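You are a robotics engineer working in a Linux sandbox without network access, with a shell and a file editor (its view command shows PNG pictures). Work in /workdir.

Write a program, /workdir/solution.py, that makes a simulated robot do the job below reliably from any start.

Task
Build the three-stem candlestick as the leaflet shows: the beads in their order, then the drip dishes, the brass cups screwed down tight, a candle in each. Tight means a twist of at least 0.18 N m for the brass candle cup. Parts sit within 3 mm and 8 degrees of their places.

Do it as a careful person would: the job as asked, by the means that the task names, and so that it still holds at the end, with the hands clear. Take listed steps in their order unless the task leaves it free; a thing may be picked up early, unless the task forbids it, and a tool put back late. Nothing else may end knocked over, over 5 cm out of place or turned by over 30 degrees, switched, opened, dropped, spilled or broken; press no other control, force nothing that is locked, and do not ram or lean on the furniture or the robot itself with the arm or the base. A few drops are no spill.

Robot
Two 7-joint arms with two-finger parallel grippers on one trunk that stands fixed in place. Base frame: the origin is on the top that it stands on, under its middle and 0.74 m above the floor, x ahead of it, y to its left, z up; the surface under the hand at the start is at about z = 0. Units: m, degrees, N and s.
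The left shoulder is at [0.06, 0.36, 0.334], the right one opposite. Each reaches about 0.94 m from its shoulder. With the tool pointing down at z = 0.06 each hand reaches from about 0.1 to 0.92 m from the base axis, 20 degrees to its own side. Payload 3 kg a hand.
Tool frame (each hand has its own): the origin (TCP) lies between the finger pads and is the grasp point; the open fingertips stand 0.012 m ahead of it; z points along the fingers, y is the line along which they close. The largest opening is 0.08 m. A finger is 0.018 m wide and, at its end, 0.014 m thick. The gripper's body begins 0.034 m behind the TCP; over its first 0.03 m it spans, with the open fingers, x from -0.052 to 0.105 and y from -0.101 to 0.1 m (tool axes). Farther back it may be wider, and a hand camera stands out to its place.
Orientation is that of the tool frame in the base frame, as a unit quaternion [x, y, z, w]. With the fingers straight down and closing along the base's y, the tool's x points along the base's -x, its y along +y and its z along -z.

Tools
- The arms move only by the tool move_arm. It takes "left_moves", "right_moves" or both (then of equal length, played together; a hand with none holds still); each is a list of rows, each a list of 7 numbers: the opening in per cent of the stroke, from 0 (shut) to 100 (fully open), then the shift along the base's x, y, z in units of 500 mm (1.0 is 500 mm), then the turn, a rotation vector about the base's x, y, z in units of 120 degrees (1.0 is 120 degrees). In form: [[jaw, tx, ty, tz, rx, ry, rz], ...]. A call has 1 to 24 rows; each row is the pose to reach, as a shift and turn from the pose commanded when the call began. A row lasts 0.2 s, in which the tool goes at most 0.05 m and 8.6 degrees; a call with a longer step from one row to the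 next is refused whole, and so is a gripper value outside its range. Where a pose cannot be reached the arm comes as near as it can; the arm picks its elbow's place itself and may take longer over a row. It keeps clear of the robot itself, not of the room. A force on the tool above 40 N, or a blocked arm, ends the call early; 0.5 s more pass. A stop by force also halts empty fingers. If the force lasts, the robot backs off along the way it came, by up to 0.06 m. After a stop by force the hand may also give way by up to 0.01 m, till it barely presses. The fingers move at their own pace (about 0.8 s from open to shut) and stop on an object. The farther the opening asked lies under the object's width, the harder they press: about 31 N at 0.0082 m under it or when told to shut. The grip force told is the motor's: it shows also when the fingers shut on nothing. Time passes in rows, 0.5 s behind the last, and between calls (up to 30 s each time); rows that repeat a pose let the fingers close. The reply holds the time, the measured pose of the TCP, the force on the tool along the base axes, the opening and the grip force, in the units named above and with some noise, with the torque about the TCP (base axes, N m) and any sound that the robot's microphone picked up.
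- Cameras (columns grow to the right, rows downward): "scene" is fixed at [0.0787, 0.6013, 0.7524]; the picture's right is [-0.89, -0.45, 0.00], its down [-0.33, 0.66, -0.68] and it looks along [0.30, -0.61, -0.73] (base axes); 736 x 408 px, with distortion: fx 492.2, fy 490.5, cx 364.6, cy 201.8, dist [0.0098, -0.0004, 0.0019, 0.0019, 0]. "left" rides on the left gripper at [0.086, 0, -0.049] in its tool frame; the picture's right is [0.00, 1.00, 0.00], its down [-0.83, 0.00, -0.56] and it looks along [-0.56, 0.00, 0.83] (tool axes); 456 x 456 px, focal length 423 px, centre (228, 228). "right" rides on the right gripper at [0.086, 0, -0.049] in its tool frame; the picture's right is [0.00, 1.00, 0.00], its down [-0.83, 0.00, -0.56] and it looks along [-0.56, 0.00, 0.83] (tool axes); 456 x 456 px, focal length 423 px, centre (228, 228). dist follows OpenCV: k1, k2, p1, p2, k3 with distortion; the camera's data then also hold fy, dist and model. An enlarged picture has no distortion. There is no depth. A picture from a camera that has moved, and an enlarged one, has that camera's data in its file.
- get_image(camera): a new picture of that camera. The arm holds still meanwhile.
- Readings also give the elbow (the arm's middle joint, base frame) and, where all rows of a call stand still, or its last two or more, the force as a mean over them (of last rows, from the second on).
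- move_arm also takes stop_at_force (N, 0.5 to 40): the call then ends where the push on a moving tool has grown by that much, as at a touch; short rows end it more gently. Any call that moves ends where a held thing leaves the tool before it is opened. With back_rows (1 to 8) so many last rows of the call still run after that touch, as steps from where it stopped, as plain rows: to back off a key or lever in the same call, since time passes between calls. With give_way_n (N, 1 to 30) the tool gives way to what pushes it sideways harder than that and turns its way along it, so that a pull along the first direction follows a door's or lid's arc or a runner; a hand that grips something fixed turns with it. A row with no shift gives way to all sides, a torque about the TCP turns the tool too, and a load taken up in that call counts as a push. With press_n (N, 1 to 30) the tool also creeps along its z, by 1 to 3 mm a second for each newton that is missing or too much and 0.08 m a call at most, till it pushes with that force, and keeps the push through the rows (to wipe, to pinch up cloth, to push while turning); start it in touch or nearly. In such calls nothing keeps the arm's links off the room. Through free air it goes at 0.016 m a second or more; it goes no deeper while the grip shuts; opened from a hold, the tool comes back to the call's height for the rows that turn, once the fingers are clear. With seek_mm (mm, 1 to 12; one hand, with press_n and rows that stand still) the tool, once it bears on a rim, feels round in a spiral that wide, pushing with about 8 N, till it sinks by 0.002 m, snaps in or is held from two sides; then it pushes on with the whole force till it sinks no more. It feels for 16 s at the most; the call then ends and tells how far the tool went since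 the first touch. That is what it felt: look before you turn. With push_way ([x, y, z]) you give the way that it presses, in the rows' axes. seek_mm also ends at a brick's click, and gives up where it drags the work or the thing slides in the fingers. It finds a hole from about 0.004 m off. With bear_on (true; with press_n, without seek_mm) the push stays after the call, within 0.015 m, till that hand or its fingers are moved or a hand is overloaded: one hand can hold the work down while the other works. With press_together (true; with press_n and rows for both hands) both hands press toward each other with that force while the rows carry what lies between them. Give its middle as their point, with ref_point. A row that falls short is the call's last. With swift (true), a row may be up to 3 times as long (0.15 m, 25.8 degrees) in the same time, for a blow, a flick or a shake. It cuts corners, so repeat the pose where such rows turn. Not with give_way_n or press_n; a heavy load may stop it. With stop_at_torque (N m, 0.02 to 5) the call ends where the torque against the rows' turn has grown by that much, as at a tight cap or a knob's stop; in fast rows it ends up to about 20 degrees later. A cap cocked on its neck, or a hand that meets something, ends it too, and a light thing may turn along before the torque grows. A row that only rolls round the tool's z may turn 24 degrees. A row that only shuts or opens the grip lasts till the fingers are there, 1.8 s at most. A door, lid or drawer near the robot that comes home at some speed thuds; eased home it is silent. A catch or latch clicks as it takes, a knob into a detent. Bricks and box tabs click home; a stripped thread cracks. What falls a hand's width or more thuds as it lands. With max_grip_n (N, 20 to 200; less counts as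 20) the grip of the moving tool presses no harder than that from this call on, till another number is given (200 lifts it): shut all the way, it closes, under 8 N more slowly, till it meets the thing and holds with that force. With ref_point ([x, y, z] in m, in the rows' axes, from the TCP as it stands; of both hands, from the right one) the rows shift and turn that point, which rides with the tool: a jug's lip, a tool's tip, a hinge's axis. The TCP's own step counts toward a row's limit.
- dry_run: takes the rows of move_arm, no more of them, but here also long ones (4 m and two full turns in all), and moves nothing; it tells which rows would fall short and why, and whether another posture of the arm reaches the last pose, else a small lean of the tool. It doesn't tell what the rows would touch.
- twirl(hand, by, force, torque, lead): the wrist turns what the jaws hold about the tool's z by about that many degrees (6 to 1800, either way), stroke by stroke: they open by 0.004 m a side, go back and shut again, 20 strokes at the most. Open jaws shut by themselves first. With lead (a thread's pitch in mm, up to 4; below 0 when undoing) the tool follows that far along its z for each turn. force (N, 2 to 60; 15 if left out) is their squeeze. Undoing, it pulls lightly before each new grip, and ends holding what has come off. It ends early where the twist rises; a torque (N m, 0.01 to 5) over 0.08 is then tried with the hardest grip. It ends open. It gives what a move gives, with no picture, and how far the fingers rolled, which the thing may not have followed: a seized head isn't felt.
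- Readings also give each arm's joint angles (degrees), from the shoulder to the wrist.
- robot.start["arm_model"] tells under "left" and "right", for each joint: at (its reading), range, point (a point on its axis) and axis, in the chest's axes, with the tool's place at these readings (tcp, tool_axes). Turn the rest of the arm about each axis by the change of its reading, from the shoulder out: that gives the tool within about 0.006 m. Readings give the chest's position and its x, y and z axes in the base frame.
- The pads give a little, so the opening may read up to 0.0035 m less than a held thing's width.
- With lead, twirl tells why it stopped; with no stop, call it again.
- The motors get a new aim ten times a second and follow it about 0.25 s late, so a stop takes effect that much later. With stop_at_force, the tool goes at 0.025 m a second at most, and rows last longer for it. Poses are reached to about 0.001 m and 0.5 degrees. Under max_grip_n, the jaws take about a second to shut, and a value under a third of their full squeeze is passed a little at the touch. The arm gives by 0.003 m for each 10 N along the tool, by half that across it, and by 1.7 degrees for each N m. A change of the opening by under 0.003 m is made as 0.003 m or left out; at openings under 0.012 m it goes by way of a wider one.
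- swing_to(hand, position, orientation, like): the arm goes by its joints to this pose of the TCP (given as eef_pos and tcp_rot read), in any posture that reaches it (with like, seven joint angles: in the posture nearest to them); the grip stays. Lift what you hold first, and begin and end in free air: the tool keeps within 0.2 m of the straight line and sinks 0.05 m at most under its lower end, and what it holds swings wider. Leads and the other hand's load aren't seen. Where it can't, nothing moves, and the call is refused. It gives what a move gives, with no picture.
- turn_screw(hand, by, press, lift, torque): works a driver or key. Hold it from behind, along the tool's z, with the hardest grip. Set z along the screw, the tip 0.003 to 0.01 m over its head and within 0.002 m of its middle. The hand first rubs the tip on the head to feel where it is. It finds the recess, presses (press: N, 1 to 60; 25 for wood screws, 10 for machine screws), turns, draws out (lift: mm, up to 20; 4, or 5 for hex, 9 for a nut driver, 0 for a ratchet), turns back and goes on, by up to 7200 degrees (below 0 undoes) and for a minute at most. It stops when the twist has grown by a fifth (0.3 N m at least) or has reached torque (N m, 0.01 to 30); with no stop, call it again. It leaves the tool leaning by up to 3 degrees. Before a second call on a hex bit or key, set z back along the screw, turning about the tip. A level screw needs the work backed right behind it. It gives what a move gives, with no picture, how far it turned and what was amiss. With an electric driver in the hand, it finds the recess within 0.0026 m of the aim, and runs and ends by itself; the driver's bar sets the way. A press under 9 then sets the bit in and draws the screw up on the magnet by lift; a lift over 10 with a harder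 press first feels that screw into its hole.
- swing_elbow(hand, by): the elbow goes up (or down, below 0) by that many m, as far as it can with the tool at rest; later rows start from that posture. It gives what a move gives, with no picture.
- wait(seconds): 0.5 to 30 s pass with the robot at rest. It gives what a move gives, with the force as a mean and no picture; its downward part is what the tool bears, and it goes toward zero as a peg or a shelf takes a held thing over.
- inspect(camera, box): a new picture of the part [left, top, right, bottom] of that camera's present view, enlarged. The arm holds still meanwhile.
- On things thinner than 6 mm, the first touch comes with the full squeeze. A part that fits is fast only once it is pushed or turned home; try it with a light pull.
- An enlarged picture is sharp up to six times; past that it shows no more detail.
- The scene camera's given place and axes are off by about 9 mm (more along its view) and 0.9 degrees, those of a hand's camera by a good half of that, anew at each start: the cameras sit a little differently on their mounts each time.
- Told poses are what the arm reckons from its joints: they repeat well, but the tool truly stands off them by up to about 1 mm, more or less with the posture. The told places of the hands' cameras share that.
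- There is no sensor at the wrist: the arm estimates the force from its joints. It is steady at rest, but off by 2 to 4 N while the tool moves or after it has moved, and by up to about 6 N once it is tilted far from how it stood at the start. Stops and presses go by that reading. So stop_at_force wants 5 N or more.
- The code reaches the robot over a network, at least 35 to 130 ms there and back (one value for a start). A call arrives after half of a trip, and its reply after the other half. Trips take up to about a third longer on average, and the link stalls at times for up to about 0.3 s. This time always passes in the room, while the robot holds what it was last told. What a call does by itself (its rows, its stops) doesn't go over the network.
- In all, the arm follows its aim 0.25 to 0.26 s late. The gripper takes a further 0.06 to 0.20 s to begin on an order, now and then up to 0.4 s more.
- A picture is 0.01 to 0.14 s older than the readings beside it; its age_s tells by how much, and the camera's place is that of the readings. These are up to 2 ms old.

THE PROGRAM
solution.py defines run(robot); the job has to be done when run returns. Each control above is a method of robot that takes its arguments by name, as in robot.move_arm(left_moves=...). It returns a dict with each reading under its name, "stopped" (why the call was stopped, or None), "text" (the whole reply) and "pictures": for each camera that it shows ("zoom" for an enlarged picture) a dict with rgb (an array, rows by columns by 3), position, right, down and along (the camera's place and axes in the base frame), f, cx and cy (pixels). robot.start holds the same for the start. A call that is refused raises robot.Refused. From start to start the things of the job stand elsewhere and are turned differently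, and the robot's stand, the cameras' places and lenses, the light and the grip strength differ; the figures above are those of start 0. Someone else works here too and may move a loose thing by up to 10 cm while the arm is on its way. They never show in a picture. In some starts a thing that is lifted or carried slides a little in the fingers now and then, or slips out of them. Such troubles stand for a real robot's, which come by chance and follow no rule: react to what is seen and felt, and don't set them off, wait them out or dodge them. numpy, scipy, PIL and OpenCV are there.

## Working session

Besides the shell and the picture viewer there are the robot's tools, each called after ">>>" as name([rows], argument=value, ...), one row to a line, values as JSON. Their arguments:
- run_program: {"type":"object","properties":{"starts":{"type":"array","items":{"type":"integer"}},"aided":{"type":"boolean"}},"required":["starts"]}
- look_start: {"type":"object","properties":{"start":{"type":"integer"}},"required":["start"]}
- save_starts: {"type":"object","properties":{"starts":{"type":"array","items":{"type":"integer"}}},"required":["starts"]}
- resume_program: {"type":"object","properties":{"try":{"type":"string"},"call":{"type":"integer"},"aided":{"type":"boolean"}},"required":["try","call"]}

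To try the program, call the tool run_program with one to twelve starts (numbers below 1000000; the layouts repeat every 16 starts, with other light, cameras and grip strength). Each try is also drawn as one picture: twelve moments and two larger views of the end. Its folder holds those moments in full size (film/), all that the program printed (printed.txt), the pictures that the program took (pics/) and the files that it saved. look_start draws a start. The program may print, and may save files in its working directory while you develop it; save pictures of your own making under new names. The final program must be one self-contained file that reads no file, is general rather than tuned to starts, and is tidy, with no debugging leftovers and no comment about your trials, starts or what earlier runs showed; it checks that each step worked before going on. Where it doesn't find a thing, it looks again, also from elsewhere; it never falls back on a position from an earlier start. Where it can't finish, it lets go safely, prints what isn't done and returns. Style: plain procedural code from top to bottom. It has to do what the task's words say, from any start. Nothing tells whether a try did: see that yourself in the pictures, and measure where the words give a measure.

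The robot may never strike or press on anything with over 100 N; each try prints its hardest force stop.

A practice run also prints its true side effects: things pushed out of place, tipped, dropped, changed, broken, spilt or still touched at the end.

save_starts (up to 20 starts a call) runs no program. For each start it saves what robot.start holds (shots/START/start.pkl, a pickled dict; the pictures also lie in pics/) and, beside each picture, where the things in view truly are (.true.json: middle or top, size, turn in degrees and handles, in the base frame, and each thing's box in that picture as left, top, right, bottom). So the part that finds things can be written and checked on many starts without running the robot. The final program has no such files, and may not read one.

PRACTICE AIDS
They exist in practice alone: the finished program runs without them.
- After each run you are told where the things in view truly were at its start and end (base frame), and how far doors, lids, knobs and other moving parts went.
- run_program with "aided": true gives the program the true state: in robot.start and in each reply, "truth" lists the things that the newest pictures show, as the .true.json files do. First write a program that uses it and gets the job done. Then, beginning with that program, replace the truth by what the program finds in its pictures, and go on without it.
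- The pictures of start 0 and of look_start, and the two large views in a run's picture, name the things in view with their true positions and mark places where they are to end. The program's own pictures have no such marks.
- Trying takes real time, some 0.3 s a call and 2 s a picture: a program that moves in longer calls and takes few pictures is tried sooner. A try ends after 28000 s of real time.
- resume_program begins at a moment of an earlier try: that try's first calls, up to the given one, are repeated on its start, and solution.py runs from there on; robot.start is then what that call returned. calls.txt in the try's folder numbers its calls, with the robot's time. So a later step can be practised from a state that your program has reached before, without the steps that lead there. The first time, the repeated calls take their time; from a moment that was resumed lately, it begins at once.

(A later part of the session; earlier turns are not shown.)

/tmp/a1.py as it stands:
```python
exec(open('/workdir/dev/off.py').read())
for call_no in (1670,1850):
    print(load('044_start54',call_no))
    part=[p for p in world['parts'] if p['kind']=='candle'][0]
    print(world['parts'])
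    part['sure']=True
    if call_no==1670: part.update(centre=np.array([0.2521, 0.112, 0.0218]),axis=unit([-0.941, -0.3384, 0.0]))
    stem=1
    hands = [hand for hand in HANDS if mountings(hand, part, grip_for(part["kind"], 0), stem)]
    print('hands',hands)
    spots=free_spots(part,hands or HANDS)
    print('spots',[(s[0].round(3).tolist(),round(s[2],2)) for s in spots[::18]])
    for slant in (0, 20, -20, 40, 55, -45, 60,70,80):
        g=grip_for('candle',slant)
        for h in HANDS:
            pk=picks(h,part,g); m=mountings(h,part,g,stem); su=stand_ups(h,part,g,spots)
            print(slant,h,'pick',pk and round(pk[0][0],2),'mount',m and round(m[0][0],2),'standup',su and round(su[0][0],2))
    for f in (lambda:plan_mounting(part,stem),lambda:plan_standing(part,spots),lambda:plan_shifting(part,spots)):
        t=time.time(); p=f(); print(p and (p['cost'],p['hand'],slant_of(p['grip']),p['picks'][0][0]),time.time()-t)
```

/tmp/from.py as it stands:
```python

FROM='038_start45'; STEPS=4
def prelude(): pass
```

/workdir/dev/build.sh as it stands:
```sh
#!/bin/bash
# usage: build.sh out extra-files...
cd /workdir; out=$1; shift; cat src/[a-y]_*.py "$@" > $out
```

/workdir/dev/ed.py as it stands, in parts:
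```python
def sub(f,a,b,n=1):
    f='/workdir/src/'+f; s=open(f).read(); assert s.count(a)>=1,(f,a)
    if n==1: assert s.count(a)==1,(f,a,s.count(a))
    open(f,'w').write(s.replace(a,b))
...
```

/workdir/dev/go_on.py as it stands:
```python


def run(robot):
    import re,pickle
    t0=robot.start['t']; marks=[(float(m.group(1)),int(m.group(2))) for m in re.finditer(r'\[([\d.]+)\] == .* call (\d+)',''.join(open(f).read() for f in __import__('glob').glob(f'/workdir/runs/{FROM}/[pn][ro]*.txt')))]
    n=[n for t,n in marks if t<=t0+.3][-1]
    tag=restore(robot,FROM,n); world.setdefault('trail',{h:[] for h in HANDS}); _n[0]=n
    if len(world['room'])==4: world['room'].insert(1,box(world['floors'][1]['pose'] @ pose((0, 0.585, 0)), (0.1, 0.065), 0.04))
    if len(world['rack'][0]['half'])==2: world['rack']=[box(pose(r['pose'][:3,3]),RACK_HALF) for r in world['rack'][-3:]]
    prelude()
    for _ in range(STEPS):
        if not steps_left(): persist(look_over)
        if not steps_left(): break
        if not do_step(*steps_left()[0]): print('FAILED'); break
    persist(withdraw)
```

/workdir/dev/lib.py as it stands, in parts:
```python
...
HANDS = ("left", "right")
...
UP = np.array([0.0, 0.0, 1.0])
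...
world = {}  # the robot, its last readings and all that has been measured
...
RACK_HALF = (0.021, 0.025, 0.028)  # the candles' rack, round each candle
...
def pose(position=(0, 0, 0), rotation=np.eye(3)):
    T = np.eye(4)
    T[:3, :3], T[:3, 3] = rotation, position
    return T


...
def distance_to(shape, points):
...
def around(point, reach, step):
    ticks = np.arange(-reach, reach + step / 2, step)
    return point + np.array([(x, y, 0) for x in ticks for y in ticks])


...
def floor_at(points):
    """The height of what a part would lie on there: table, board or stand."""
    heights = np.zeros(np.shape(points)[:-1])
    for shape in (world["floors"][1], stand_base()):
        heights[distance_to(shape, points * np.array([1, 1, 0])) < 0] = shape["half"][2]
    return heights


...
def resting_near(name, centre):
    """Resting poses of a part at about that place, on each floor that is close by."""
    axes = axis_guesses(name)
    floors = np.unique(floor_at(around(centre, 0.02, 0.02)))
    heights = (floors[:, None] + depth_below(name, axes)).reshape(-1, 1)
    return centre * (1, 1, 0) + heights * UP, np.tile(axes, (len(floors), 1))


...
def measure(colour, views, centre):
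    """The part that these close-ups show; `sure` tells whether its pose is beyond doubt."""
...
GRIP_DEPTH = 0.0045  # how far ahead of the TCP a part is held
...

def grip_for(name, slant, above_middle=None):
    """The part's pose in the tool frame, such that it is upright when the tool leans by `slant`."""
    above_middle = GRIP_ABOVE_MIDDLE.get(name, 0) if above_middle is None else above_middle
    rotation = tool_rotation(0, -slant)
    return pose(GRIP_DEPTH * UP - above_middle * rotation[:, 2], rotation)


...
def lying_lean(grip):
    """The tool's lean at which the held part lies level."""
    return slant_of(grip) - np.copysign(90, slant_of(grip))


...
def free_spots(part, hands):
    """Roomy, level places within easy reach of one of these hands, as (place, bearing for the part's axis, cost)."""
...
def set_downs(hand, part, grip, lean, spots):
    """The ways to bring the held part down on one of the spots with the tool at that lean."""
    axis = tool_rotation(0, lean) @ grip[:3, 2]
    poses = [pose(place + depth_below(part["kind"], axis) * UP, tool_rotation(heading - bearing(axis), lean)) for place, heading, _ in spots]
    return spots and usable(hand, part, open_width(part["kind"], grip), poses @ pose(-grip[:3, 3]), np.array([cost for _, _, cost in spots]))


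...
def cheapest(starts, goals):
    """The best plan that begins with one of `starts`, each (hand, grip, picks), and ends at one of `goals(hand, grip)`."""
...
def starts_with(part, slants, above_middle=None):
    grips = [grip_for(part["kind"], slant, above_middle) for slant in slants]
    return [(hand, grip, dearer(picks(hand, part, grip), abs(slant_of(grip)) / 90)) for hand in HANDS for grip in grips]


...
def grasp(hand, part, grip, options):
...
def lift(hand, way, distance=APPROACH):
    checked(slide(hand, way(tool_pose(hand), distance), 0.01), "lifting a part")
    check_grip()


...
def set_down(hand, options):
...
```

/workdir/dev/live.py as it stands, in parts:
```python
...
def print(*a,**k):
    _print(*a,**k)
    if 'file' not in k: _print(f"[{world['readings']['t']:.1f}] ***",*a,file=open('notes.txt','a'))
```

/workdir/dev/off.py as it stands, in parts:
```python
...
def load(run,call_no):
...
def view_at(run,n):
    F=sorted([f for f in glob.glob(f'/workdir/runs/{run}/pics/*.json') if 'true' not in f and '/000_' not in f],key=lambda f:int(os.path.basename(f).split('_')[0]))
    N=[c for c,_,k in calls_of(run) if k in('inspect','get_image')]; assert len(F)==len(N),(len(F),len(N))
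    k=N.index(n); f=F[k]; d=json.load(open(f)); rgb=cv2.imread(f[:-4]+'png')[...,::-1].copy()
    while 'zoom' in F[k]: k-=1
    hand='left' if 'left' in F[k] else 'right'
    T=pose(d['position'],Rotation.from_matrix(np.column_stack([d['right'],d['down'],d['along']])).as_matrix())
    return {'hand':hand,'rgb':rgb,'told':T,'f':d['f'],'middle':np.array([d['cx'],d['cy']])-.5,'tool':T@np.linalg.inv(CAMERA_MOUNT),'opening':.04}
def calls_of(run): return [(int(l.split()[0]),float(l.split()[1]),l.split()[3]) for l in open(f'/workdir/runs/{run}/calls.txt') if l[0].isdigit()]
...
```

```bash
cd /workdir && for s in 49 52 57 60 62; do echo "## $s"; grep -E "CHAOS.*candle|plan candle|NEWPOS.*candle|put on candle|\*\*\* candle" runs/044_start$s/notes.txt | cut -c1-170; done
```

```text
## 49
   [1173.5] NEWPOS 901 brass candle cup [0.136, -0.167, 0.017] 39.0 0
   [1379.3] NEWPOS 973 brass candle cup [0.454, 0.23, 0.029] 9.0 0
   [1582.1] NEWPOS 1041 brass candle cup [0.252, -0.07, 0.029] 131.0 0
   [1761.6] plan candle [0.28, -0.2251, 0.053] [0.0, 0.0, 1.0] left 0.0 0.0 0.0597 0
   [1789.0] put on candle [-0.4, -0.1, 20.2] 0.02
   [1797.4] plan candle [0.2798, -0.2745, 0.053] [0.0, 0.0, 1.0] left 0.0 0.0 0.0702 2
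[1813.0] *** candle for stem 3: stopped while lifting a part: stopped in row 4 (left hand): the held thing left the tool; the commanded pose is now the measured one
   [1874.1] plan candle [0.2791, -0.2744, 0.053] [0.0, 0.0, 1.0] left 0.0 0.0 0.0704 2
   [1903.8] put on candle [-0.5, -0.4, 20.3] 0.02
   [1912.0] plan candle [0.2802, -0.3248, 0.053] [0.0, 0.0, 1.0] left 0.0 0.0 0.0697 1
   [1928.8] *** CHAOS leg candle [0.279, -0.325, 0.1132]
[1931.2] *** candle for stem 2: chaos
   [1995.4] plan candle [0.2809, -0.326, 0.053] [0.0, 0.0, 1.0] left 0.0 0.0 0.0699 1
[2013.0] *** candle for stem 2: the left arm was stopped on its way: stopped in row 1 (left hand): the held thing left the tool; the commanded pose is now the measured on
   [2124.4] plan candle [0.2797, -0.3244, 0.053] [0.0, 0.0, 1.0] left 0.0 0.0 0.0696 1
   [2152.7] put on candle [0.0, 0.2, 20.1] 0.02
## 52
   [1055.7] NEWPOS 826 brass candle cup [0.415, -0.335, 0.029] -31.0 0
   [1250.6] NEWPOS 897 brass candle cup [0.416, 0.17, 0.029] 8.0 0
   [1452.4] NEWPOS 963 brass candle cup [0.246, 0.225, 0.026] -138.0 90
   [1538.2] NEWPOS 1036 brass candle cup [0.26, 0.182, 0.026] -120.0 90
   [1699.4] NEWPOS 1147 brass candle cup [0.253, 0.073, 0.029] 126.0 0
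   [1877.0] plan candle [0.279, -0.2254, 0.053] [0.0, 0.0, 1.0] left 0.0 0.0 0.7597 0
   [1905.7] *** CHAOS leg candle [0.3238, -0.2011, 0.1868]
   [1906.6] NEWPOS 1211 red candle [0.325, -0.201, 0.053] -81.0 0
[1908.5] *** candle for stem 1: chaos
   [1972.7] plan candle [0.3234, -0.2009, 0.053] [0.0, 0.0, 1.0] left 0.0 0.0 0.607 0
   [1992.8] *** CHAOS hover candle [0.3829, -0.1417, 0.2494]
[1996.0] *** candle for stem 1: chaos
   [2008.9] plan candle [0.279, -0.2755, 0.053] [0.0, 0.0, 1.0] left 0.0 0.0 0.0713 2
   [2038.5] put on candle [-0.0, -0.1, 20.2] 0.02
   [2047.0] plan candle [0.2787, -0.3254, 0.053] [0.0, 0.0, 1.0] left 0.0 0.0 0.0699 1
   [2069.2] *** CHAOS hover candle [0.3819, -0.0503, 0.2674]
[2072.1] *** candle for stem 2: chaos
## 57
   [820.2] NEWPOS 625 brass candle cup [0.251, -0.069, 0.029] 149.0 0
   [1063.1] NEWPOS 719 brass candle cup [0.253, 0.112, 0.029] 50.0 0
   [1091.3] NEWPOS 741 brass candle cup [0.31, 0.091, 0.029] 43.0 0
   [1355.3] NEWPOS 858 brass candle cup [0.387, 0.174, 0.026] 132.0 90
   [1563.1] plan candle [0.28, -0.2248, 0.053] [0.0, 0.0, 1.0] left 0.0 0.0 0.7597 0
   [1602.3] put on candle [0.0, 0.3, 20.1] 0.02
   [1610.8] plan candle [0.2797, -0.2752, 0.053] [0.0, 0.0, 1.0] left 0.0 0.0 0.0702 2
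   [1628.6] *** CHAOS leg candle [0.3514, -0.1814, 0.274]
   [1629.6] NEWPOS 979 red candle [0.35, -0.182, 0.053] -52.0 0
[1631.6] *** candle for stem 3: chaos
   [1702.2] plan candle [0.35, -0.1821, 0.053] [0.0, 0.0, 1.0] left 20.0 0.0 3.4486 2
   [1724.7] *** CHAOS lift candle [0.3492, -0.1836, 0.1137]
[1727.7] *** candle for stem 3: chaos
   [1845.0] plan candle [0.3493, -0.1821, 0.053] [0.0, 0.0, 1.0] left 20.0 0.0 3.4394 2
   [1879.1] put on candle [0.1, 0.1, 20.5] 0.02
   [1888.5] plan candle [0.2801, -0.325, 0.053] [0.0, 0.0, 1.0] left 0.0 0.0 0.0696 1
   [1907.5] *** CHAOS leg candle [0.2936, -0.3141, 0.1436]
   [1908.5] NEWPOS 1174 red candle [0.294, -0.314, 0.069] -90.0 0
[1910.5] *** candle for stem 2: chaos
[1973.7] *** candle for stem 2: no candle part is to be found within reach
[2080.9] *** candle for stem 2: no candle part is to be found within reach
[2190.6] *** candle for stem 2: no candle part is to be found within reach
[2300.4] *** candle for stem 2: no candle part is to be found within reach
[2404.9] *** candle for stem 2: no candle part is to be found within reach
   [2518.9] plan candle [0.2942, -0.3139, 0.069] [0.0007, -0.0034, 1.0] left 0.0 0.0 0.0659 1
   [2548.9] put on candle [-0.5, 0.3, 20.1] 0.02
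## 60
   [159.3] NEWPOS 122 candlestick board [0.355, -0.05, 0.014] -90.0 0
   [298.5] NEWPOS 238 brass candle cup [0.325, 0.251, 0.026] -75.0 90
   [299.9] NEWPOS 239 brass candle cup [0.327, 0.245, 0.026] -75.0 90
   [1345.8] NEWPOS 994 brass candle cup [0.453, 0.23, 0.026] 88.0 90
   [1401.1] NEWPOS 1026 brass candle cup [0.435, -0.337, 0.029] -89.0 0
   [1522.6] NEWPOS 1119 brass candle cup [0.433, -0.293, 0.029] -68.0 0
   [1835.2] NEWPOS 1265 brass candle cup [0.456, 0.167, 0.029] -90.0 0
   [2014.3] NEWPOS 1324 brass candle cup [0.27, 0.161, 0.026] -132.0 90
   [2134.0] NEWPOS 1401 brass candle cup [0.435, 0.163, 0.026] -69.0 90
   [2186.2] NEWPOS 1432 brass candle cup [0.435, 0.166, 0.029] 134.0 0
   [2376.5] plan candle [0.2796, -0.226, 0.053] [0.0, 0.0, 1.0] left 0.0 0.0 0.7598 0
   [2414.7] put on candle [0.3, -0.2, 20.3] 0.02
   [2422.9] plan candle [0.2798, -0.276, 0.053] [0.0, 0.0, 1.0] left 0.0 0.0 0.0708 2
   [2439.5] *** CHAOS leg candle [0.3523, -0.179, 0.2782]
   [2440.4] NEWPOS 1528 red candle [0.349, -0.185, 0.053] -55.0 0
[2442.2] *** candle for stem 3: chaos
   [2515.6] plan candle [0.3492, -0.1858, 0.053] [0.0, 0.0, 1.0] left 20.0 0.0 3.1787 2
   [2547.5] put on candle [-0.0, 0.4, 20.4] 0.02
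   [2557.0] plan candle [0.2794, -0.3257, 0.053] [0.0, 0.0, 1.0] left 0.0 0.0 0.0699 1
   [2575.9] *** CHAOS leg candle [0.2927, -0.1465, 0.2214]
   [2576.9] NEWPOS 1627 red candle [0.294, -0.145, 0.053] -40.0 0
[2578.6] *** candle for stem 2: chaos
   [2645.9] plan candle [0.294, -0.1458, 0.053] [0.0, 0.0, 1.0] left 0.0 0.0 0.3753 1
   [2674.6] put on candle [0.1, 0.2, 20.2] 0.02
## 62
   [1223.8] NEWPOS 873 brass candle cup [0.332, 0.164, 0.026] -10.0 90
   [1357.6] NEWPOS 955 brass candle cup [0.334, 0.238, 0.026] 89.0 90
   [1420.7] NEWPOS 983 brass candle cup [0.255, -0.002, 0.026] 29.0 90
   [1478.3] NEWPOS 1018 brass candle cup [0.24, 0.023, 0.026] 29.0 90
   [1638.7] NEWPOS 1126 brass candle cup [0.435, -0.222, 0.029] -11.0 0
   [1836.7] NEWPOS 1195 brass candle cup [0.455, 0.219, 0.029] 10.0 0
   [2050.5] NEWPOS 1269 brass candle cup [0.134, -0.121, 0.017] -48.0 0
   [2229.2] plan candle [0.2801, -0.1756, 0.053] [0.0, 0.0, 1.0] left 0.0 0.0 0.052 0
   [2255.3] put on candle [-0.1, -0.4, 20.4] 0.02
   [2264.2] plan candle [0.2797, -0.2252, 0.053] [0.0, 0.0, 1.0] left 0.0 0.0 0.0853 2
   [2284.3] *** CHAOS leg candle [0.3296, -0.1742, 0.2133]
   [2285.4] NEWPOS 1363 red candle [0.331, -0.175, 0.053] -105.0 0
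[2287.6] *** candle for stem 3: chaos
   [2351.7] plan candle [0.3305, -0.1759, 0.053] [0.0, 0.0, 1.0] left 0.0 0.0 0.1368 2
   [2371.4] *** CHAOS leg candle [0.3396, -0.1676, 0.1683]
   [2372.4] NEWPOS 1430 red candle [0.338, -0.168, 0.053] -105.0 0
[2374.6] *** candle for stem 3: chaos
   [2482.0] plan candle [0.3376, -0.1684, 0.053] [0.0, 0.0, 1.0] left 0.0 0.0 0.2163 2
   [2513.2] put on candle [-0.7, 0.2, 19.8] 0.02
   [2521.6] plan candle [0.2798, -0.2755, 0.053] [0.0, 0.0, 1.0] left 0.0 0.0 0.0632 1
   [2541.2] *** CHAOS lift candle [0.2795, -0.2758, 0.1139]
[2544.6] *** candle for stem 2: chaos
   [2610.2] plan candle [0.2798, -0.2757, 0.053] [0.0, 0.0, 1.0] left 0.0 0.0 0.0632 1
   [2629.2] *** CHAOS leg candle [0.3421, -0.2034, 0.2672]
   [2630.2] NEWPOS 1619 red candle [0.342, -0.203, 0.053] -100.0 0
[2632.4] *** candle for stem 2: chaos
   [2742.0] plan candle [0.3418, -0.2034, 0.053] [0.0, 0.0, 1.0] left 0.0 0.0 0.3408 1
   [2768.5] put on candle [0.3, 0.3, 20.0] 0.02
```

```bash
cd /workdir && awk -F'[][]' '$2+0>1900' runs/044_start57/notes.txt | cut -c1-200 | head -120; echo; awk -F'[][]' '$2+0>960 && $2+0<1160' runs/044_start60/notes.txt | cut -c1-200 | head -80
```

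```text
   [1904.6] grip 0.019 [-0.5, 0.3, 0.3]
   [1904.6]      truth in hand [0.4, -0.4, -0.0] tilt 0 expected 0.2293
   [1907.5] *** CHAOS leg candle [0.2936, -0.3141, 0.1436]
   [1908.5] NEWPOS 1174 red candle [0.294, -0.314, 0.069] -90.0 0
[1910.5] *** candle for stem 2: chaos
   [1910.5] == recover candle 1 call 1175
   [1918.8] crown 0 candle [0.0, -0.0, 0.0] 0.4989
   [1918.8] crown 2 candle [-0.2, -0.7, 0.0] 0.5171
   [1923.8] seated candle [0.4, 0.3, 4.5] 0.2939 -0.0354
   [1923.8]      off truth [0.0005, -0.0888, 0.0225] true tilt 0
   [1929.7] seated candle [6.4, 4.6, 16.3] 0.9788 -0.1396
   [1929.7]      off truth [0.0065, -0.0845, 0.0343] true tilt 0
   [1938.3] seated candle [-0.6, 1.3, 3.0] 0.1509 -0.178
   [1938.3]      off truth [-0.0005, -0.0877, 0.021] true tilt 0
   [1942.2] seated candle [3.9, -2.8, 0.4] 0.0419 -0.1992
   [1942.2]      off truth [0.0041, 0.0872, 0.0184] true tilt 0
   [1960.9] == advance candle 1 call 1217
   [1968.2]      off truth [1.3, -15.9, -16.0] true tilt 0
   [1968.2] study left candle [0.2953, -0.3299, 0.053] [0.0, 0.0, 1.0] 0.0527 False
   [1973.7]      off truth [0.7, -10.8, -9.9] true tilt 0
   [1973.7] study left candle [0.2947, -0.3248, 0.0591] [0.0225, -0.0209, 0.9995] 0.022 False
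[1973.7] *** candle for stem 2: no candle part is to be found within reach
   [1973.7] == recover candle 1 call 1225
   [1979.7] crown 0 candle [0.1, 0.4, 0.0] 0.4851
   [1979.7] crown 2 candle [0.1, -0.1, 0.0] 0.4931
   [1984.7] seated candle [0.5, -0.0, 4.4] 0.2748 -0.0371
   [1984.7]      off truth [0.0007, -0.0889, 0.0224] true tilt 0
   [1990.0] seated candle [4.8, -4.0, 23.7] 0.3696 -0.1402
   [1990.0]      off truth [0.005, 0.0861, 0.0417] true tilt 0
   [1998.1] seated candle [-2.9, -2.5, 0.9] 0.2412 -0.1905
   [1998.1]      off truth [-0.0027, 0.0876, 0.0189] true tilt 0
   [2001.9] seated candle [3.2, -0.5, -0.4] 0.0956 -0.194
   [2001.9]      off truth [0.0034, -0.0894, 0.0176] true tilt 0
   [2058.1] == advance candle 1 call 1295
   [2075.4]      off truth [-8.1, 12.8, -16.0] true tilt 0
   [2075.4] study left candle [0.2859, -0.3012, 0.053] [0.0, 0.0, 1.0] 0.0923 False
   [2080.9]      off truth [-3.7, 7.5, -8.7] true tilt 0
   [2080.9] study left candle [0.2903, -0.3065, 0.0603] [-0.0201, 0.0295, 0.9994] 0.0218 False
[2080.9] *** candle for stem 2: no candle part is to be found within reach
   [2080.9] == recover candle 1 call 1304
   [2087.1] crown 0 candle [-0.3, 0.3, 0.0] 0.5086
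   [2087.1] crown 2 candle [-0.3, -0.3, 0.0] 0.4992
   [2092.1] seated candle [0.4, 0.2, 4.3] 0.2195 -0.0378
   [2092.1]      off truth [0.0003, -0.0887, 0.0223] true tilt 0
   [2097.6] seated candle [6.3, -5.1, 12.3] 0.7264 -0.1425
   [2097.6]      off truth [0.0062, 0.085, 0.0303] true tilt 0
   [2106.2] seated candle [-0.5, 1.1, 3.1] 0.2698 -0.1738
   [2106.2]      off truth [-0.0006, -0.0878, 0.0211] true tilt 0
   [2110.3] seated candle [-3.0, -2.2, -3.4] 0.5369 -0.1281
   [2110.3]      off truth [-0.0031, 0.0879, 0.0146] true tilt 0
   [2164.7] == advance candle 1 call 1372
   [2185.0]      off truth [-8.1, 12.6, -16.0] true tilt 0
   [2185.0] study left candle [0.2859, -0.3014, 0.053] [0.0, 0.0, 1.0] 0.0964 False
   [2190.6]      off truth [-3.9, 7.8, -8.9] true tilt 0
   [2190.6] study left candle [0.2901, -0.3062, 0.0601] [-0.023, 0.0257, 0.9994] 0.0116 False
[2190.6] *** candle for stem 2: no candle part is to be found within reach
   [2190.6] == recover candle 1 call 1381
   [2196.1] crown 0 candle [0.3, 0.4, 0.0] 0.4883
   [2196.1] crown 2 candle [0.2, -0.2, 0.0] 0.5105
   [2201.1] seated candle [0.4, 0.2, 3.2] 0.0803 -0.0461
   [2201.1]      off truth [0.0005, -0.0886, 0.0212] true tilt 0
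   [2205.7] seated candle [3.8, 4.1, 8.4] 0.0776 -0.1964
   [2205.7]      off truth [0.0039, -0.0847, 0.0264] true tilt 0
   [2212.2] seated candle [-2.8, 0.4, 0.1] 0.0832 -0.195
   [2212.2]      off truth [-0.0026, -0.0884, 0.0181] true tilt 0
   [2217.3] seated candle [-2.7, 0.0, -0.2] 0.2211 -0.1646
   [2217.3]      off truth [-0.0026, -0.0888, 0.0178] true tilt 0
   [2273.3] == advance candle 1 call 1449
   [2294.8]      off truth [-8.0, 12.7, -16.0] true tilt 0
   [2294.8] study left candle [0.286, -0.3013, 0.053] [0.0, 0.0, 1.0] 0.09 False
   [2300.4]      off truth [-4.3, 8.6, -9.7] true tilt 0
   [2300.4] study left candle [0.2897, -0.3054, 0.0593] [-0.0187, 0.0187, 0.9997] 0.0075 False
[2300.4] *** candle for stem 2: no candle part is to be found within reach
   [2300.4] == recover candle 1 call 1458
   [2306.0] crown 0 candle [0.1, -0.0, 0.0] 0.4974
   [2306.0] crown 2 candle [0.1, -0.6, 0.0] 0.5071
   [2311.1] seated candle [0.4, 0.3, 3.5] 0.3954 -0.0472
   [2311.1]      off truth [0.0006, -0.0888, 0.0215] true tilt 0
   [2315.8] seated candle [4.0, 3.9, 0.9] 0.0408 -0.1914
   [2315.8]      off truth [0.0042, -0.0852, 0.0189] true tilt 0
   [2322.4] seated candle [-3.9, 4.2, 0.7] 0.0288 -0.1937
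   [2322.4]      off truth [-0.0037, -0.0849, 0.0187] true tilt 0
   [2327.4] seated candle [5.0, 5.0, 17.7] 0.0686 -0.1688
   [2327.4]      off truth [0.0053, -0.0842, 0.0357] true tilt 0
   [2378.9] == advance candle 1 call 1526
   [2398.4]      off truth [-7.9, 12.8, -16.0] true tilt 0
   [2398.4] study left candle [0.2861, -0.3012, 0.053] [0.0, 0.0, 1.0] 0.093 False
   [2404.9]      off truth [-3.7, 7.7, -8.9] true tilt 0
   [2404.9] study left candle [0.2903, -0.3063, 0.0601] [-0.0212, 0.027, 0.9994] 0.0257 False
[2404.9] *** candle for stem 2: no candle part is to be found within reach
   [2404.9] == recover candle 1 call 1535
   [2410.4] crown 0 candle [-0.2, 0.1, 0.0] 0.4922
   [2410.4] crown 2 candle [-0.2, -0.4, 0.0] 0.5081
   [2415.5] seated candle [0.4, 0.4, 2.9] 0.2465 -0.0476
   [2415.5]      off truth [0.0004, -0.0889, 0.0209] true tilt 0
   [2420.2] seated candle [4.8, 4.0, 10.1] 0.3077 -0.1967
   [2420.2]      off truth [0.0048, -0.0853, 0.0281] true tilt 0
   [2426.8] seated candle [-0.3, -3.9, 0.4] 0.1703 -0.1942
   [2426.8]      off truth [-0.0003, 0.0858, 0.0184] true tilt 0
   [2431.5] seated candle [-3.9, 3.5, 1.4] 0.1645 -0.1618
   [2431.5]      off truth [-0.0039, -0.0858, 0.0194] true tilt 0
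   [2487.0] == advance candle 1 call 1604
   [2506.7]      off truth [-7.8, 12.6, -16.0] true tilt 0
   [2506.7] study left candle [0.2862, -0.3014, 0.053] [0.0, 0.0, 1.0] 0.0788 False
   [2512.3]      off truth [-0.2, 1.3, -4.0] true tilt 0
   [2512.3] study left candle [0.2938, -0.3127, 0.065] [-0.0415, 0.0698, 0.9967] 0.18 False
   [2518.9]      off truth [0.2, 0.1, 0.0] true tilt 0
   [2518.9] study left candle [0.2942, -0.3139, 0.069] [0.0007, -0.0034, 1.0] 0.4206 True
   [2518.9] plan candle [0.2942, -0.3139, 0.069] [0.0007, -0.0034, 1.0] left 0.0 0.0 0.0659 1
   [2528.6] dry run 
   [2529.8] last look candle [0.2, 0.1, 0.0] 0.4821 0.5038
   [2529.8]      off truth [0.4, 0.2, 0.0] true tilt 0
   [2535.3] grip 0.019 [-0.6, 0.1, -0.1]
   [2535.3]      truth in hand [-0.4, 0.3, 0.0] tilt 0 expected 0.4726
   [2541.4] dry run 
   [2542.6] crown 1 cup [-0.3, 0.1, 0.0] 0.6294
   [2542.6]      truth in hand [-0.4, -0.1, -0.4] tilt 0 expected 0.2564
   [2548.9] sink 0.0059 stopped in row 23 (left hand): the force on the tool changed by as much as was asked; the commanded pose now lies on the row's line, as far along as the tool got [-0.2, 0.8, 0.
   [2548.9] put on candle [-0.5, 0.3, 20.1] 0.02
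   [2548.9]      truth [0.384, -0.051, 0.187] -142.0 0

   [973.4] dry run 
   [974.5] last look dish [-0.3, 0.2, -0.0] 0.3556 1.0391
   [974.5]      off truth [-0.5, -1.1, -0.0] true tilt 0
   [979.9] grip 0.0531 [-0.1, 0.3, 0.5]
   [979.9]      truth in hand [1.2, -0.4, -0.0] tilt 0 expected 0.1146
   [985.4] dry run 
   [986.5] crown 0 tip [-0.6, -1.3, -0.0] 0.9595
   [986.5]      truth in hand [1.2, -1.1, -0.6] tilt 0 expected 0.2563
   [991.9] sink 0.0004 None [-0.6, 0.4, 0.5]
   [991.9] put on dish [-0.0, -0.4, 13.6] 0.014
   [991.9]      truth [0.385, -0.14, 0.116] 165.0 0
   [1000.7] seated dish [-0.4, -1.1, 0.5] 0.3734 0.9794
   [1000.7]      off truth [-0.7, -1.2, 0.5] true tilt 0
   [1000.7] == advance dish 2 call 742
   [1000.7] plan dish [0.2229, -0.0482, 0.02] [0.0, 0.0, 1.0] left 0.0 0.0 0.0794 2
   [1005.0] dry run 
   [1006.1] last look dish [0.1, -0.1, -0.0] 0.2003 1.0861
   [1006.1]      off truth [0.0, -1.3, -0.0] true tilt 0
   [1011.4] grip 0.0531 [-0.1, 0.7, -0.1]
   [1011.4]      truth in hand [1.0, 0.1, -0.0] tilt 0 expected 0.3438
   [1016.2] dry run 
   [1017.3] crown 2 tip [0.4, -0.5, -0.0] 0.9161
   [1017.3]      truth in hand [1.5, 0.6, 0.0] tilt 0 expected 0.3623
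   [1022.8] sink 0.0002 None [0.0, 0.3, -0.5]
   [1022.8] put on dish [0.1, 0.3, 13.8] 0.014
   [1022.8]      truth [0.385, 0.04, 0.116] -142.0 0
   [1031.6] seated dish [-0.2, -0.7, 0.3] 0.3812 0.9311
   [1031.6]      off truth [0.4, -0.8, 0.3] true tilt 0
   [1031.6] == advance dish 1 call 771
   [1031.6] plan dish [0.1966, -0.2556, 0.014] [-0.3739, 0.0162, 0.9273] left drag 0.0 5.2684 None
   [1046.0] dry run 
   [1047.2] last look dish [0.2, 0.5, -0.0] 0.3309 0.6558
   [1047.2]      off truth [-0.3, -1.1, 1.0] true tilt 21
   [1055.5] NEWPOS 783 drip dish [0.194, -0.246, 0.012] 81.0 16
   [1057.0] == advance dish 1 call 784
   [1059.6]      off truth [-0.0179, 0.0468, 0.0139] true tilt 16
   [1059.6] study left dish [0.1761, -0.1992, 0.0259] [0.678, 0.3663, -0.6373] -0.2256 False
   [1064.9]      off truth [-0.0061, 0.0334, 0.0212] true tilt 16
   [1064.9] study left dish [0.1879, -0.2126, 0.0332] [-0.5168, -0.7009, 0.4915] -0.1537 False
[1064.9] *** dish for stem 2: no dish part is to be found within reach
   [1064.9] == recover dish 1 call 793
   [1072.4] crown 0 tip [-0.7, -0.8, -0.0] 0.8834
   [1072.4] crown 2 tip [-0.9, -1.0, -0.0] 0.7275
   [1089.1] == advance dish 1 call 816
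   [1099.8]      off truth [-0.1, -0.5, 0.7] true tilt 16
   [1099.8] study left dish [0.1939, -0.2465, 0.0127] [-0.2889, -0.0067, 0.9573] 0.9043 False
   [1103.9]      off truth [-0.6, -1.3, 0.5] true tilt 16
   [1103.9] study left dish [0.1934, -0.2473, 0.0125] [-0.2767, 0.003, 0.961] 0.8598 True
   [1103.9] plan dish [0.1934, -0.2473, 0.0125] [-0.2767, 0.003, 0.961] left drag 0.0 4.9235 None
   [1117.9] dry run 
   [1119.0] last look dish [0.3, 0.4, -0.0] 0.0419 0.7091
   [1119.0]      off truth [-0.3, -0.9, 0.5] true tilt 16
   [1127.6] NEWPOS 836 drip dish [0.148, -0.206, 0.008] 85.0 0
   [1129.2] == advance dish 1 call 837
   [1132.6]      off truth [-0.8, -1.6, 0.0] true tilt 0
   [1132.6] study left dish [0.1472, -0.2076, 0.008] [0.0, 0.0, 1.0] 0.9198 False
   [1137.9]      off truth [-0.6, -1.4, 0.0] true tilt 0
   [1137.9] study left dish [0.1474, -0.2074, 0.008] [0.0, 0.0, 1.0] 0.8132 True
   [1137.9] plan dish [0.1474, -0.2074, 0.008] [0.0, 0.0, 1.0] left -20.0 0.0 0.3273 None
   [1146.9] dry run 
   [1148.0] last look dish [0.2, -0.8, 0.0] 0.4795 0.5954
   [1148.0]      off truth [-0.5, -2.2, 0.0] true tilt 0
   [1153.4] grip 0.053 [-1.1, 0.3, -0.3]
   [1153.4]      truth in hand [2.1, 0.2, -0.7] tilt 0 expected 0.1582
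   [1154.9] NEWPOS 859 drip dish [0.149, -0.194, 0.008] 82.0 0
[1154.9] *** dish for stem 2: stopped while lifting a part: stopped in row 5 (left hand): the held thing left the tool; the commanded pose is now the measured one
   [1154.9] == recover dish 1 call 859
```

```bash
cd /workdir && cat dev/resume.sh dev/ed.py dev/show.sh; ls dev; ls runs | tail -30; grep -n "GRIP_DEPTH" src/*.py
```

```text
#!/bin/bash
# resume.sh run time steps [prelude.py] : builds solution.py to go on from the dump at that time; prints the call number
cd /workdir; printf "\nFROM='$1'; STEPS=$3\ndef prelude(): pass\n" > /tmp/from.py
dev/build.sh solution.py dev/note.py dev/live.py dev/probe_head.py /tmp/from.py $4 dev/go_on.py
awk -v t=$2 '$2<=t+0.25 {l=$0} END {print l}' runs/$1/calls.txt
def sub(f,a,b,n=1):
    f='/workdir/src/'+f; s=open(f).read(); assert s.count(a)>=1,(f,a)
    if n==1: assert s.count(a)==1,(f,a,s.count(a))
    open(f,'w').write(s.replace(a,b))
def between(f,a,b,new):
    f='/workdir/src/'+f; s=open(f).read(); i=s.index(a); j=s.index(b,i+1) if b else len(s)
    open(f,'w').write(s[:i]+new+s[j:])
#!/bin/bash
# show.sh run from_t to_t
awk -v a=${2:-0} -v b=${3:-99999} '{ if (match($0,/^   \[[0-9.]+\]/)) t=substr($0,5,RLENGTH-5)+0; if (t>=a && t<=b) print }' runs/$1/notes.txt | grep -v "candidate\|crown\| end " | sed 's/the commanded pose.*got//; s/the force on the tool changed by as much as was asked/FORCE/' | cut -c1-200
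base0.py
brief.sh
build.sh
cal.pkl
cal1.py
chaos.py
collect.py
data.py
ed.py
exp.py
exp2.py
exp3.py
exp4.py
exp5.py
fake.py
fits.pkl
go_on.py
kin.py
lib.py
live.py
look.py
mont.py
note.py
off.py
p1.py
p2.py
probe_head.py
resume.sh
show.sh
src_v1
src_v2
src_v3
stem1.py
stub.py
t1.py
t10.py
t11.py
t12.py
t13.py
t14.py
t15.py
t16.py
t17.py
t18.py
t19.py
t2.py
t20.py
t21.py
t22.py
t3.py
t4.py
t5.py
t6.py
t7.py
t8.py
t9.py
trace.py
u1.py
u10.py
u11.py
u12.py
u13.py
u14.py
u15.py
u16.py
u17.py
u18.py
u19.py
u2.py
u3.py
u4.py
u5.py
u6.py
u7.py
u8.py
u9.py
v1.py
v2.py
v3.py
v4.py
v5.py
v6.py
v7.py
verdict.py
037_start3
038_start40
038_start42
038_start43
038_start45
039_start40
040_start45
041_start49
041_start50
041_start52
041_start53
041_start54
041_start55
041_start57
041_start60
041_start62
041_start63
043_start48
043_start50
043_start51
043_start56
043_start60
043_start61
043_start62
044_start49
044_start52
044_start54
044_start57
044_start60
044_start62
src/j_plan.py:8:GRIP_DEPTH = 0.0045  # how far ahead of the TCP a part is held
src/j_plan.py:20:    return pose(GRIP_DEPTH * UP - above_middle * rotation[:, 2], rotation)
src/j_plan.py:202:        poses += [pose(part["centre"], R) @ pose(off - GRIP_DEPTH * UP) for R, off in zip(turns, off_middle)]
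```

```bash
cd /workdir && cat dev/probe_head.py dev/go_on.py; grep -n "^GRIP_\|^RIGHTS" src/b_kinds.py
```

```text
def restore(robot,run,call_no):
    import pickle
    f=open(f'/workdir/runs/{run}/worlds.pkl','rb'); last=None
    try:
        while True:
            n,tag,w=pickle.load(f)
            if n<=call_no: last=(n,tag,w)
    except EOFError: pass
    world.update(last[2]); world.update(robot=robot,readings=robot.start)
    print('restored',last[0],last[1])
    return last[1]
def tail():
    t=world['readings']['text']; return t[t.find('chest axes'):].split('\n',1)[-1] if 'chest axes' in t else t


def run(robot):
    import re,pickle
    t0=robot.start['t']; marks=[(float(m.group(1)),int(m.group(2))) for m in re.finditer(r'\[([\d.]+)\] == .* call (\d+)',''.join(open(f).read() for f in __import__('glob').glob(f'/workdir/runs/{FROM}/[pn][ro]*.txt')))]
    n=[n for t,n in marks if t<=t0+.3][-1]
    tag=restore(robot,FROM,n); world.setdefault('trail',{h:[] for h in HANDS}); _n[0]=n
    if len(world['room'])==4: world['room'].insert(1,box(world['floors'][1]['pose'] @ pose((0, 0.585, 0)), (0.1, 0.065), 0.04))
    if len(world['rack'][0]['half'])==2: world['rack']=[box(pose(r['pose'][:3,3]),RACK_HALF) for r in world['rack'][-3:]]
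    prelude()
    for _ in range(STEPS):
        if not steps_left(): persist(look_over)
        if not steps_left(): break
        if not do_step(*steps_left()[0]): print('FAILED'); break
    persist(withdraw)
45:GRIP_ABOVE_MIDDLE = {"dish": 0.004, "cup": 0.006, "candle": 0.016}
46:GRIP_LEEWAY = {"cup": 0.017, "yellow": 0.012}  # how far from their middles these straight parts can be held
47:RIGHTS_ITSELF = {"dish": 86, "candle": 1}  # from tilts under this, in degrees, a part drops upright
```

```bash
cd /workdir && python3 - <<'E'
exec(open('dev/ed.py').read())
sub('j_plan.py','GRIP_DEPTH = 0.0045  # how far ahead of the TCP a part is held\n','')
sub('j_plan.py','def grip_for(name, slant','''def grip_depth(name):
    """How far ahead of the TCP a part is held; a thin one farther, or the fingertips would meet what it lies on."""
    return 0.008 if name == "candle" else 0.0045


def grip_for(name, slant''')
sub('j_plan.py','pose(GRIP_DEPTH * UP - above_middle','pose(grip_depth(name) * UP - above_middle')
sub('j_plan.py','pose(off - GRIP_DEPTH * UP)','pose(off - grip_depth(part["kind"]) * UP)')
sub('b_kinds.py','"candle": 0.016}','"candle": 0.0125}')
sub('i_parts.py','''    floors = np.unique(floor_at(around(centre, 0.02, 0.02)))
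''','''    rack = [RACK_HALF[2] for shape in world["rack"] if distance_to(shape, centre * (1, 1, 0)) < 0.02]
    floors = np.unique([*floor_at(around(centre, 0.02, 0.02)), *rack])
''')
E
dev/build.sh dev/lib.py dev/note.py && python3 /tmp/a1.py
cat > /tmp/a2.py <<'E'
exec(open('/workdir/dev/off.py').read())
run='044_start57'
C=calls_of(run)
for lo,hi in((1217,1225),(1295,1304),(1372,1381),(1604,1620)):
    load(run,lo); part=[p for p in world['parts'] if p['kind']=='candle'][0]; print(part['centre'],part['axis'],part['score'])
    Z=[c for c,t,k in C if lo<c<=hi and k=='inspect'][:2]
    views=[]; c=part['centre']
    for z in Z:
        views.append(view_at(run,z)); p=measure('red',views,c); c=p['centre']; print('  ',p['centre'],p['axis'],p['score'],p['sure'])
E
python3 /tmp/a2.py
```

```text
('advance', 'candle', 1)
[{'kind': 'candle', 'centre': array([0.252, 0.112, 0.022]), 'axis': array([-0.939, -0.343,  0.001]), 'score': np.float64(0.4699259307927535), 'sure': False, 'tried': []}]
hands ['left', 'right']
spots [([0.252, -0.008, 0.012], np.float64(0.0)), ([0.172, -0.008, 0.0], np.float64(0.0)), ([0.172, 0.052, 0.0], np.float64(0.0)), ([0.252, 0.052, 0.012], np.float64(0.0)), ([0.252, -0.068, 0.012], np.float64(0.0)), ([0.172, -0.068, 0.0], np.float64(0.0)), ([0.172, 0.112, 0.0], np.float64(0.0)), ([0.252, 0.112, 0.012], np.float64(0.0)), ([0.152, -0.128, 0.0], np.float64(0.0)), ([0.132, 0.152, 0.0], np.float64(0.0)), ([0.292, 0.152, 0.012], np.float64(0.0)), ([0.372, 0.172, 0.012], np.float64(0.0)), ([0.432, 0.172, 0.012], np.float64(0.0)), ([0.132, -0.188, 0.0], np.float64(0.0))]
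0 left pick [] mount 0.02 standup 0.04
0 right pick [] mount 0.03 standup 0.03
20 left pick [] mount 1.35 standup 0.03
20 right pick [] mount 1.35 standup 0.03
-20 left pick [] mount 1.35 standup 0.04
-20 right pick [] mount 1.35 standup 0.04
40 left pick [] mount 2.69 standup 0.03
40 right pick [] mount 2.68 standup 0.03
55 left pick 0.76 mount 3.7 standup 0.03
55 right pick [] mount 3.69 standup 0.04
-45 left pick [] mount 3.03 standup []
-45 right pick [] mount 3.02 standup []
60 left pick 0.97 mount 4.04 standup 0.03
60 right pick 1.77 mount 4.03 standup 0.04
70 left pick 2.18 mount 4.94 standup []
70 right pick 0.21 mount 5.07 standup []
80 left pick [] mount [] standup []
80 right pick 4.07 mount [] standup []
(np.float64(5.779548472584912), 'left', np.float64(55.0), np.float64(2.0751640889269076)) 0.7479345798492432
(np.float64(2.3680206161230033), 'left', np.float64(59.99999999999999), np.float64(2.3372627117011113)) 1.0687780380249023
(np.float64(0.20458871991207603), 'right', np.float64(-98.00000000000001), np.float64(0.05317293337303483)) 24.389381647109985
('advance', 'candle', 1)
[{'kind': 'candle', 'centre': array([0.252, 0.113, 0.022]), 'axis': array([-0.176, -0.984, -0.   ]), 'score': np.float64(0.47622433950768206), 'sure': False, 'tried': []}]
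hands ['left', 'right']
spots [([0.172, -0.008, 0.0], np.float64(0.0)), ([0.252, -0.008, 0.012], np.float64(0.0)), ([0.252, 0.052, 0.012], np.float64(0.0)), ([0.172, 0.052, 0.0], np.float64(0.0)), ([0.172, -0.068, 0.0], np.float64(0.0)), ([0.252, -0.068, 0.012], np.float64(0.0)), ([0.252, 0.112, 0.012], np.float64(0.0)), ([0.172, 0.112, 0.0], np.float64(0.0)), ([0.152, -0.128, 0.0], np.float64(0.0)), ([0.132, 0.152, 0.0], np.float64(0.0)), ([0.312, 0.152, 0.012], np.float64(0.0)), ([0.432, 0.172, 0.012], np.float64(0.0)), ([0.252, 0.172, 0.012], np.float64(0.0)), ([0.372, 0.172, 0.012], np.float64(0.0))]
0 left pick [] mount 0.02 standup 0.04
0 right pick [] mount 0.03 standup 0.03
20 left pick [] mount 1.35 standup 0.03
20 right pick [] mount 1.35 standup 0.03
-20 left pick [] mount 1.35 standup 0.04
-20 right pick [] mount 1.35 standup 0.04
40 left pick [] mount 2.69 standup 0.03
40 right pick [] mount 2.68 standup 0.03
55 left pick [] mount 3.7 standup 0.03
55 right pick [] mount 3.69 standup 0.04
-45 left pick [] mount 3.03 standup []
-45 right pick [] mount 3.02 standup []
60 left pick 2.6 mount 4.04 standup 0.03
60 right pick 2.97 mount 4.03 standup 0.04
70 left pick 2.49 mount 4.94 standup []
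70 right pick 2.3 mount 5.07 standup []
80 left pick 1.94 mount [] standup []
80 right pick 5.29 mount [] standup []
(np.float64(8.150413742478692), 'right', np.float64(70.0), np.float64(3.0798123428681126)) 0.562108039855957
(np.float64(3.676345828615254), 'right', np.float64(59.99999999999999), np.float64(3.638996360508959)) 1.102712869644165
(np.float64(0.35663414730917736), 'right', np.float64(122.02337616516797), np.float64(0.057758729334312975)) 25.772878646850586
[ 0.296 -0.314  0.053] [-0.013 -0.042  0.999] 0.060676887331178014
   [ 0.293 -0.314  0.069] [ 0.    -0.018  1.   ] 0.4934889816951741 False
   [ 0.293 -0.314  0.07 ] [-0.    -0.003  1.   ] 0.502891755265299 True
[ 0.295 -0.314  0.054] [ 0.005 -0.062  0.998] 0.04686053128965645
   [ 0.293 -0.313  0.069] [-0.005  0.009  1.   ] 0.49304299230750653 False
   [ 0.293 -0.314  0.07 ] [-0.001  0.     1.   ] 0.5109140619587028 True
[ 0.295 -0.314  0.053] [ 0.009 -0.053  0.999] 0.07398425187923072
   [ 0.293 -0.313  0.069] [-0.001  0.002  1.   ] 0.5200204960055991 False
   [ 0.293 -0.313  0.07 ] [-0.    -0.004  1.   ] 0.4938492562221056 True
[ 0.295 -0.314  0.053] [-0.001 -0.065  0.998] 0.06427078107206649
   [ 0.293 -0.313  0.069] [-0.003  0.004  1.   ] 0.5117327950495106 False
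   [ 0.293 -0.313  0.07 ] [-0.    -0.002  1.   ] 0.5055956336022575 True
```

```bash
cd /workdir && grep -n "== advance candle 0" runs/043_start48/notes.txt runs/043_start50/notes.txt runs/043_start56/notes.txt && cat > /tmp/prel.py <<'E'

def prelude():
    rng=np.random.default_rng(int(world['readings']['t']*10))
    for part in [p for p in world['parts'] if p['kind']=='candle']:
        spots=free_spots(part,HANDS); spots=[spots[i] for i in rng.permutation(len(spots))[:10]]
        plan=cheapest(starts_with(part,(55,60,70)),lambda hand,grip:set_downs(hand,part,grip,lying_lean(grip),spots))
        if not plan: print('cannot lay',part['centre']); continue
        grasp(plan['hand'],part,plan['grip'],plan['picks']); lift(plan['hand'],raised); set_down(plan['hand'],plan['goals'])
        print('laid',part['centre'],part['axis'])
E
t=$(grep "== advance candle 0" runs/043_start48/notes.txt | head -1 | sed 's/.*\[\([0-9.]*\)\].*/\1/'); dev/resume.sh 043_start48 $t 4 /tmp/prel.py
```

```text
runs/043_start48/notes.txt:507:   [1646.8] == advance candle 0 call 1002
runs/043_start50/notes.txt:467:   [1600.7] == advance candle 0 call 921
runs/043_start56/notes.txt:458:   [1491.2] == advance candle 0 call 879
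1002 1647.0 s inspect
```

>>> resume_program(try="043_start48", call=1002, aided=true)

```text
start 48: the program ran to its end; ended at 3132 s after 933 calls; force stops 0; side effects: none; picture: runs/045_start48/film.png
truly, at the start (base frame, m): green barrel bead middle [0.434, 0.318, 0.029], turned -92.0 degrees; blue round bead middle [0.467, 0.07, 0.028], turned 14.0 degrees; drip dish middle [0.275, 0.049, 0.02], turned 88.0 degrees; purple spindle bead middle [0.361, 0.172, 0.028], turned 43.0 degrees; yellow drum bead middle [0.367, -0.29, 0.027], turned -1.0 degrees; orange disc bead middle [0.368, 0.26, 0.023], turned -157.0 degrees; drip dish middle [0.196, 0.159, 0.012], turned -102.0 degrees; green barrel bead middle [0.472, -0.106, 0.029], turned -157.0 degrees; blue round bead middle [0.489, 0.162, 0.028], turned 164.0 degrees; drip dish middle [0.246, -0.119, 0.02], turned -80.0 degrees; red candle middle [0.28, -0.175, 0.053], turned -90.0 degrees; red candle middle [0.28, -0.225, 0.053], turned -90.0 degrees; red candle middle [0.28, -0.275, 0.053], turned -90.0 degrees; brass candle cup middle [0.293, 0.155, 0.026], turned 0.0 degrees; brass candle cup middle [0.278, 0.204, 0.026], turned -4.0 degrees; brass candle cup middle [0.189, 0.288, 0.014], turned 58.0 degrees
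truly, at the end (base frame, m): green barrel bead middle [0.385, 0.09, 0.059], turned 77.0 degrees; blue round bead middle [0.385, -0.091, 0.092], turned 14.0 degrees; drip dish middle [0.385, 0.091, 0.116], turned 78.0 degrees; purple spindle bead middle [0.384, 0.0, 0.058], turned -7.0 degrees; yellow drum bead middle [0.384, -0.001, 0.089], turned 21.0 degrees; orange disc bead middle [0.384, 0.0, 0.115], turned -67.0 degrees; drip dish middle [0.384, 0.0, 0.134], turned -135.0 degrees; green barrel bead middle [0.384, -0.09, 0.059], turned 161.0 degrees; blue round bead middle [0.385, 0.09, 0.092], turned 14.0 degrees; drip dish middle [0.384, -0.091, 0.116], turned -40.0 degrees; red candle middle [0.133, -0.121, 0.01], turned -150.0 degrees; red candle middle [0.393, -0.222, 0.022], turned 70.0 degrees; red candle middle [0.384, -0.09, 0.169], turned -3.0 degrees; brass candle cup middle [0.385, 0.09, 0.131], turned 79.0 degrees; brass candle cup middle [0.384, -0.09, 0.131], turned -2.0 degrees; brass candle cup middle [0.385, 0.0, 0.149], turned 145.0 degrees
restored 1002 ('advance', 'candle', 0)
laid [0.13400691 0.15861458 0.00936035] [ 0.94140185 -0.33728551  0.00101616]
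laid [0.25381599 0.05785392 0.02210342] [-0.5035355  -0.86396941  0.00297642]
laid [ 0.39381024 -0.28200931  0.02201656] [ 0.93706634  0.34913707 -0.00315887]
candle for stem 1: the stem is not as it was left
candle for stem 3: the stem is not as it was left
candle for stem 3: the stem is not as it was left
candle for stem 3: the stem is not as it was left
candle for stem 3: stopped while lifting a part: stopped in row 4 (right hand): the held thing left the tool; the commanded pose is now the measured one
candle for stem 3: the stem is not as it was left
candle for stem 3: the stem is not as it was left
candle for stem 3: the stem is not as it was left
candle for stem 3: the stem is not as it was left
candle for stem 3: the stem is not as it was left
FAILED
```

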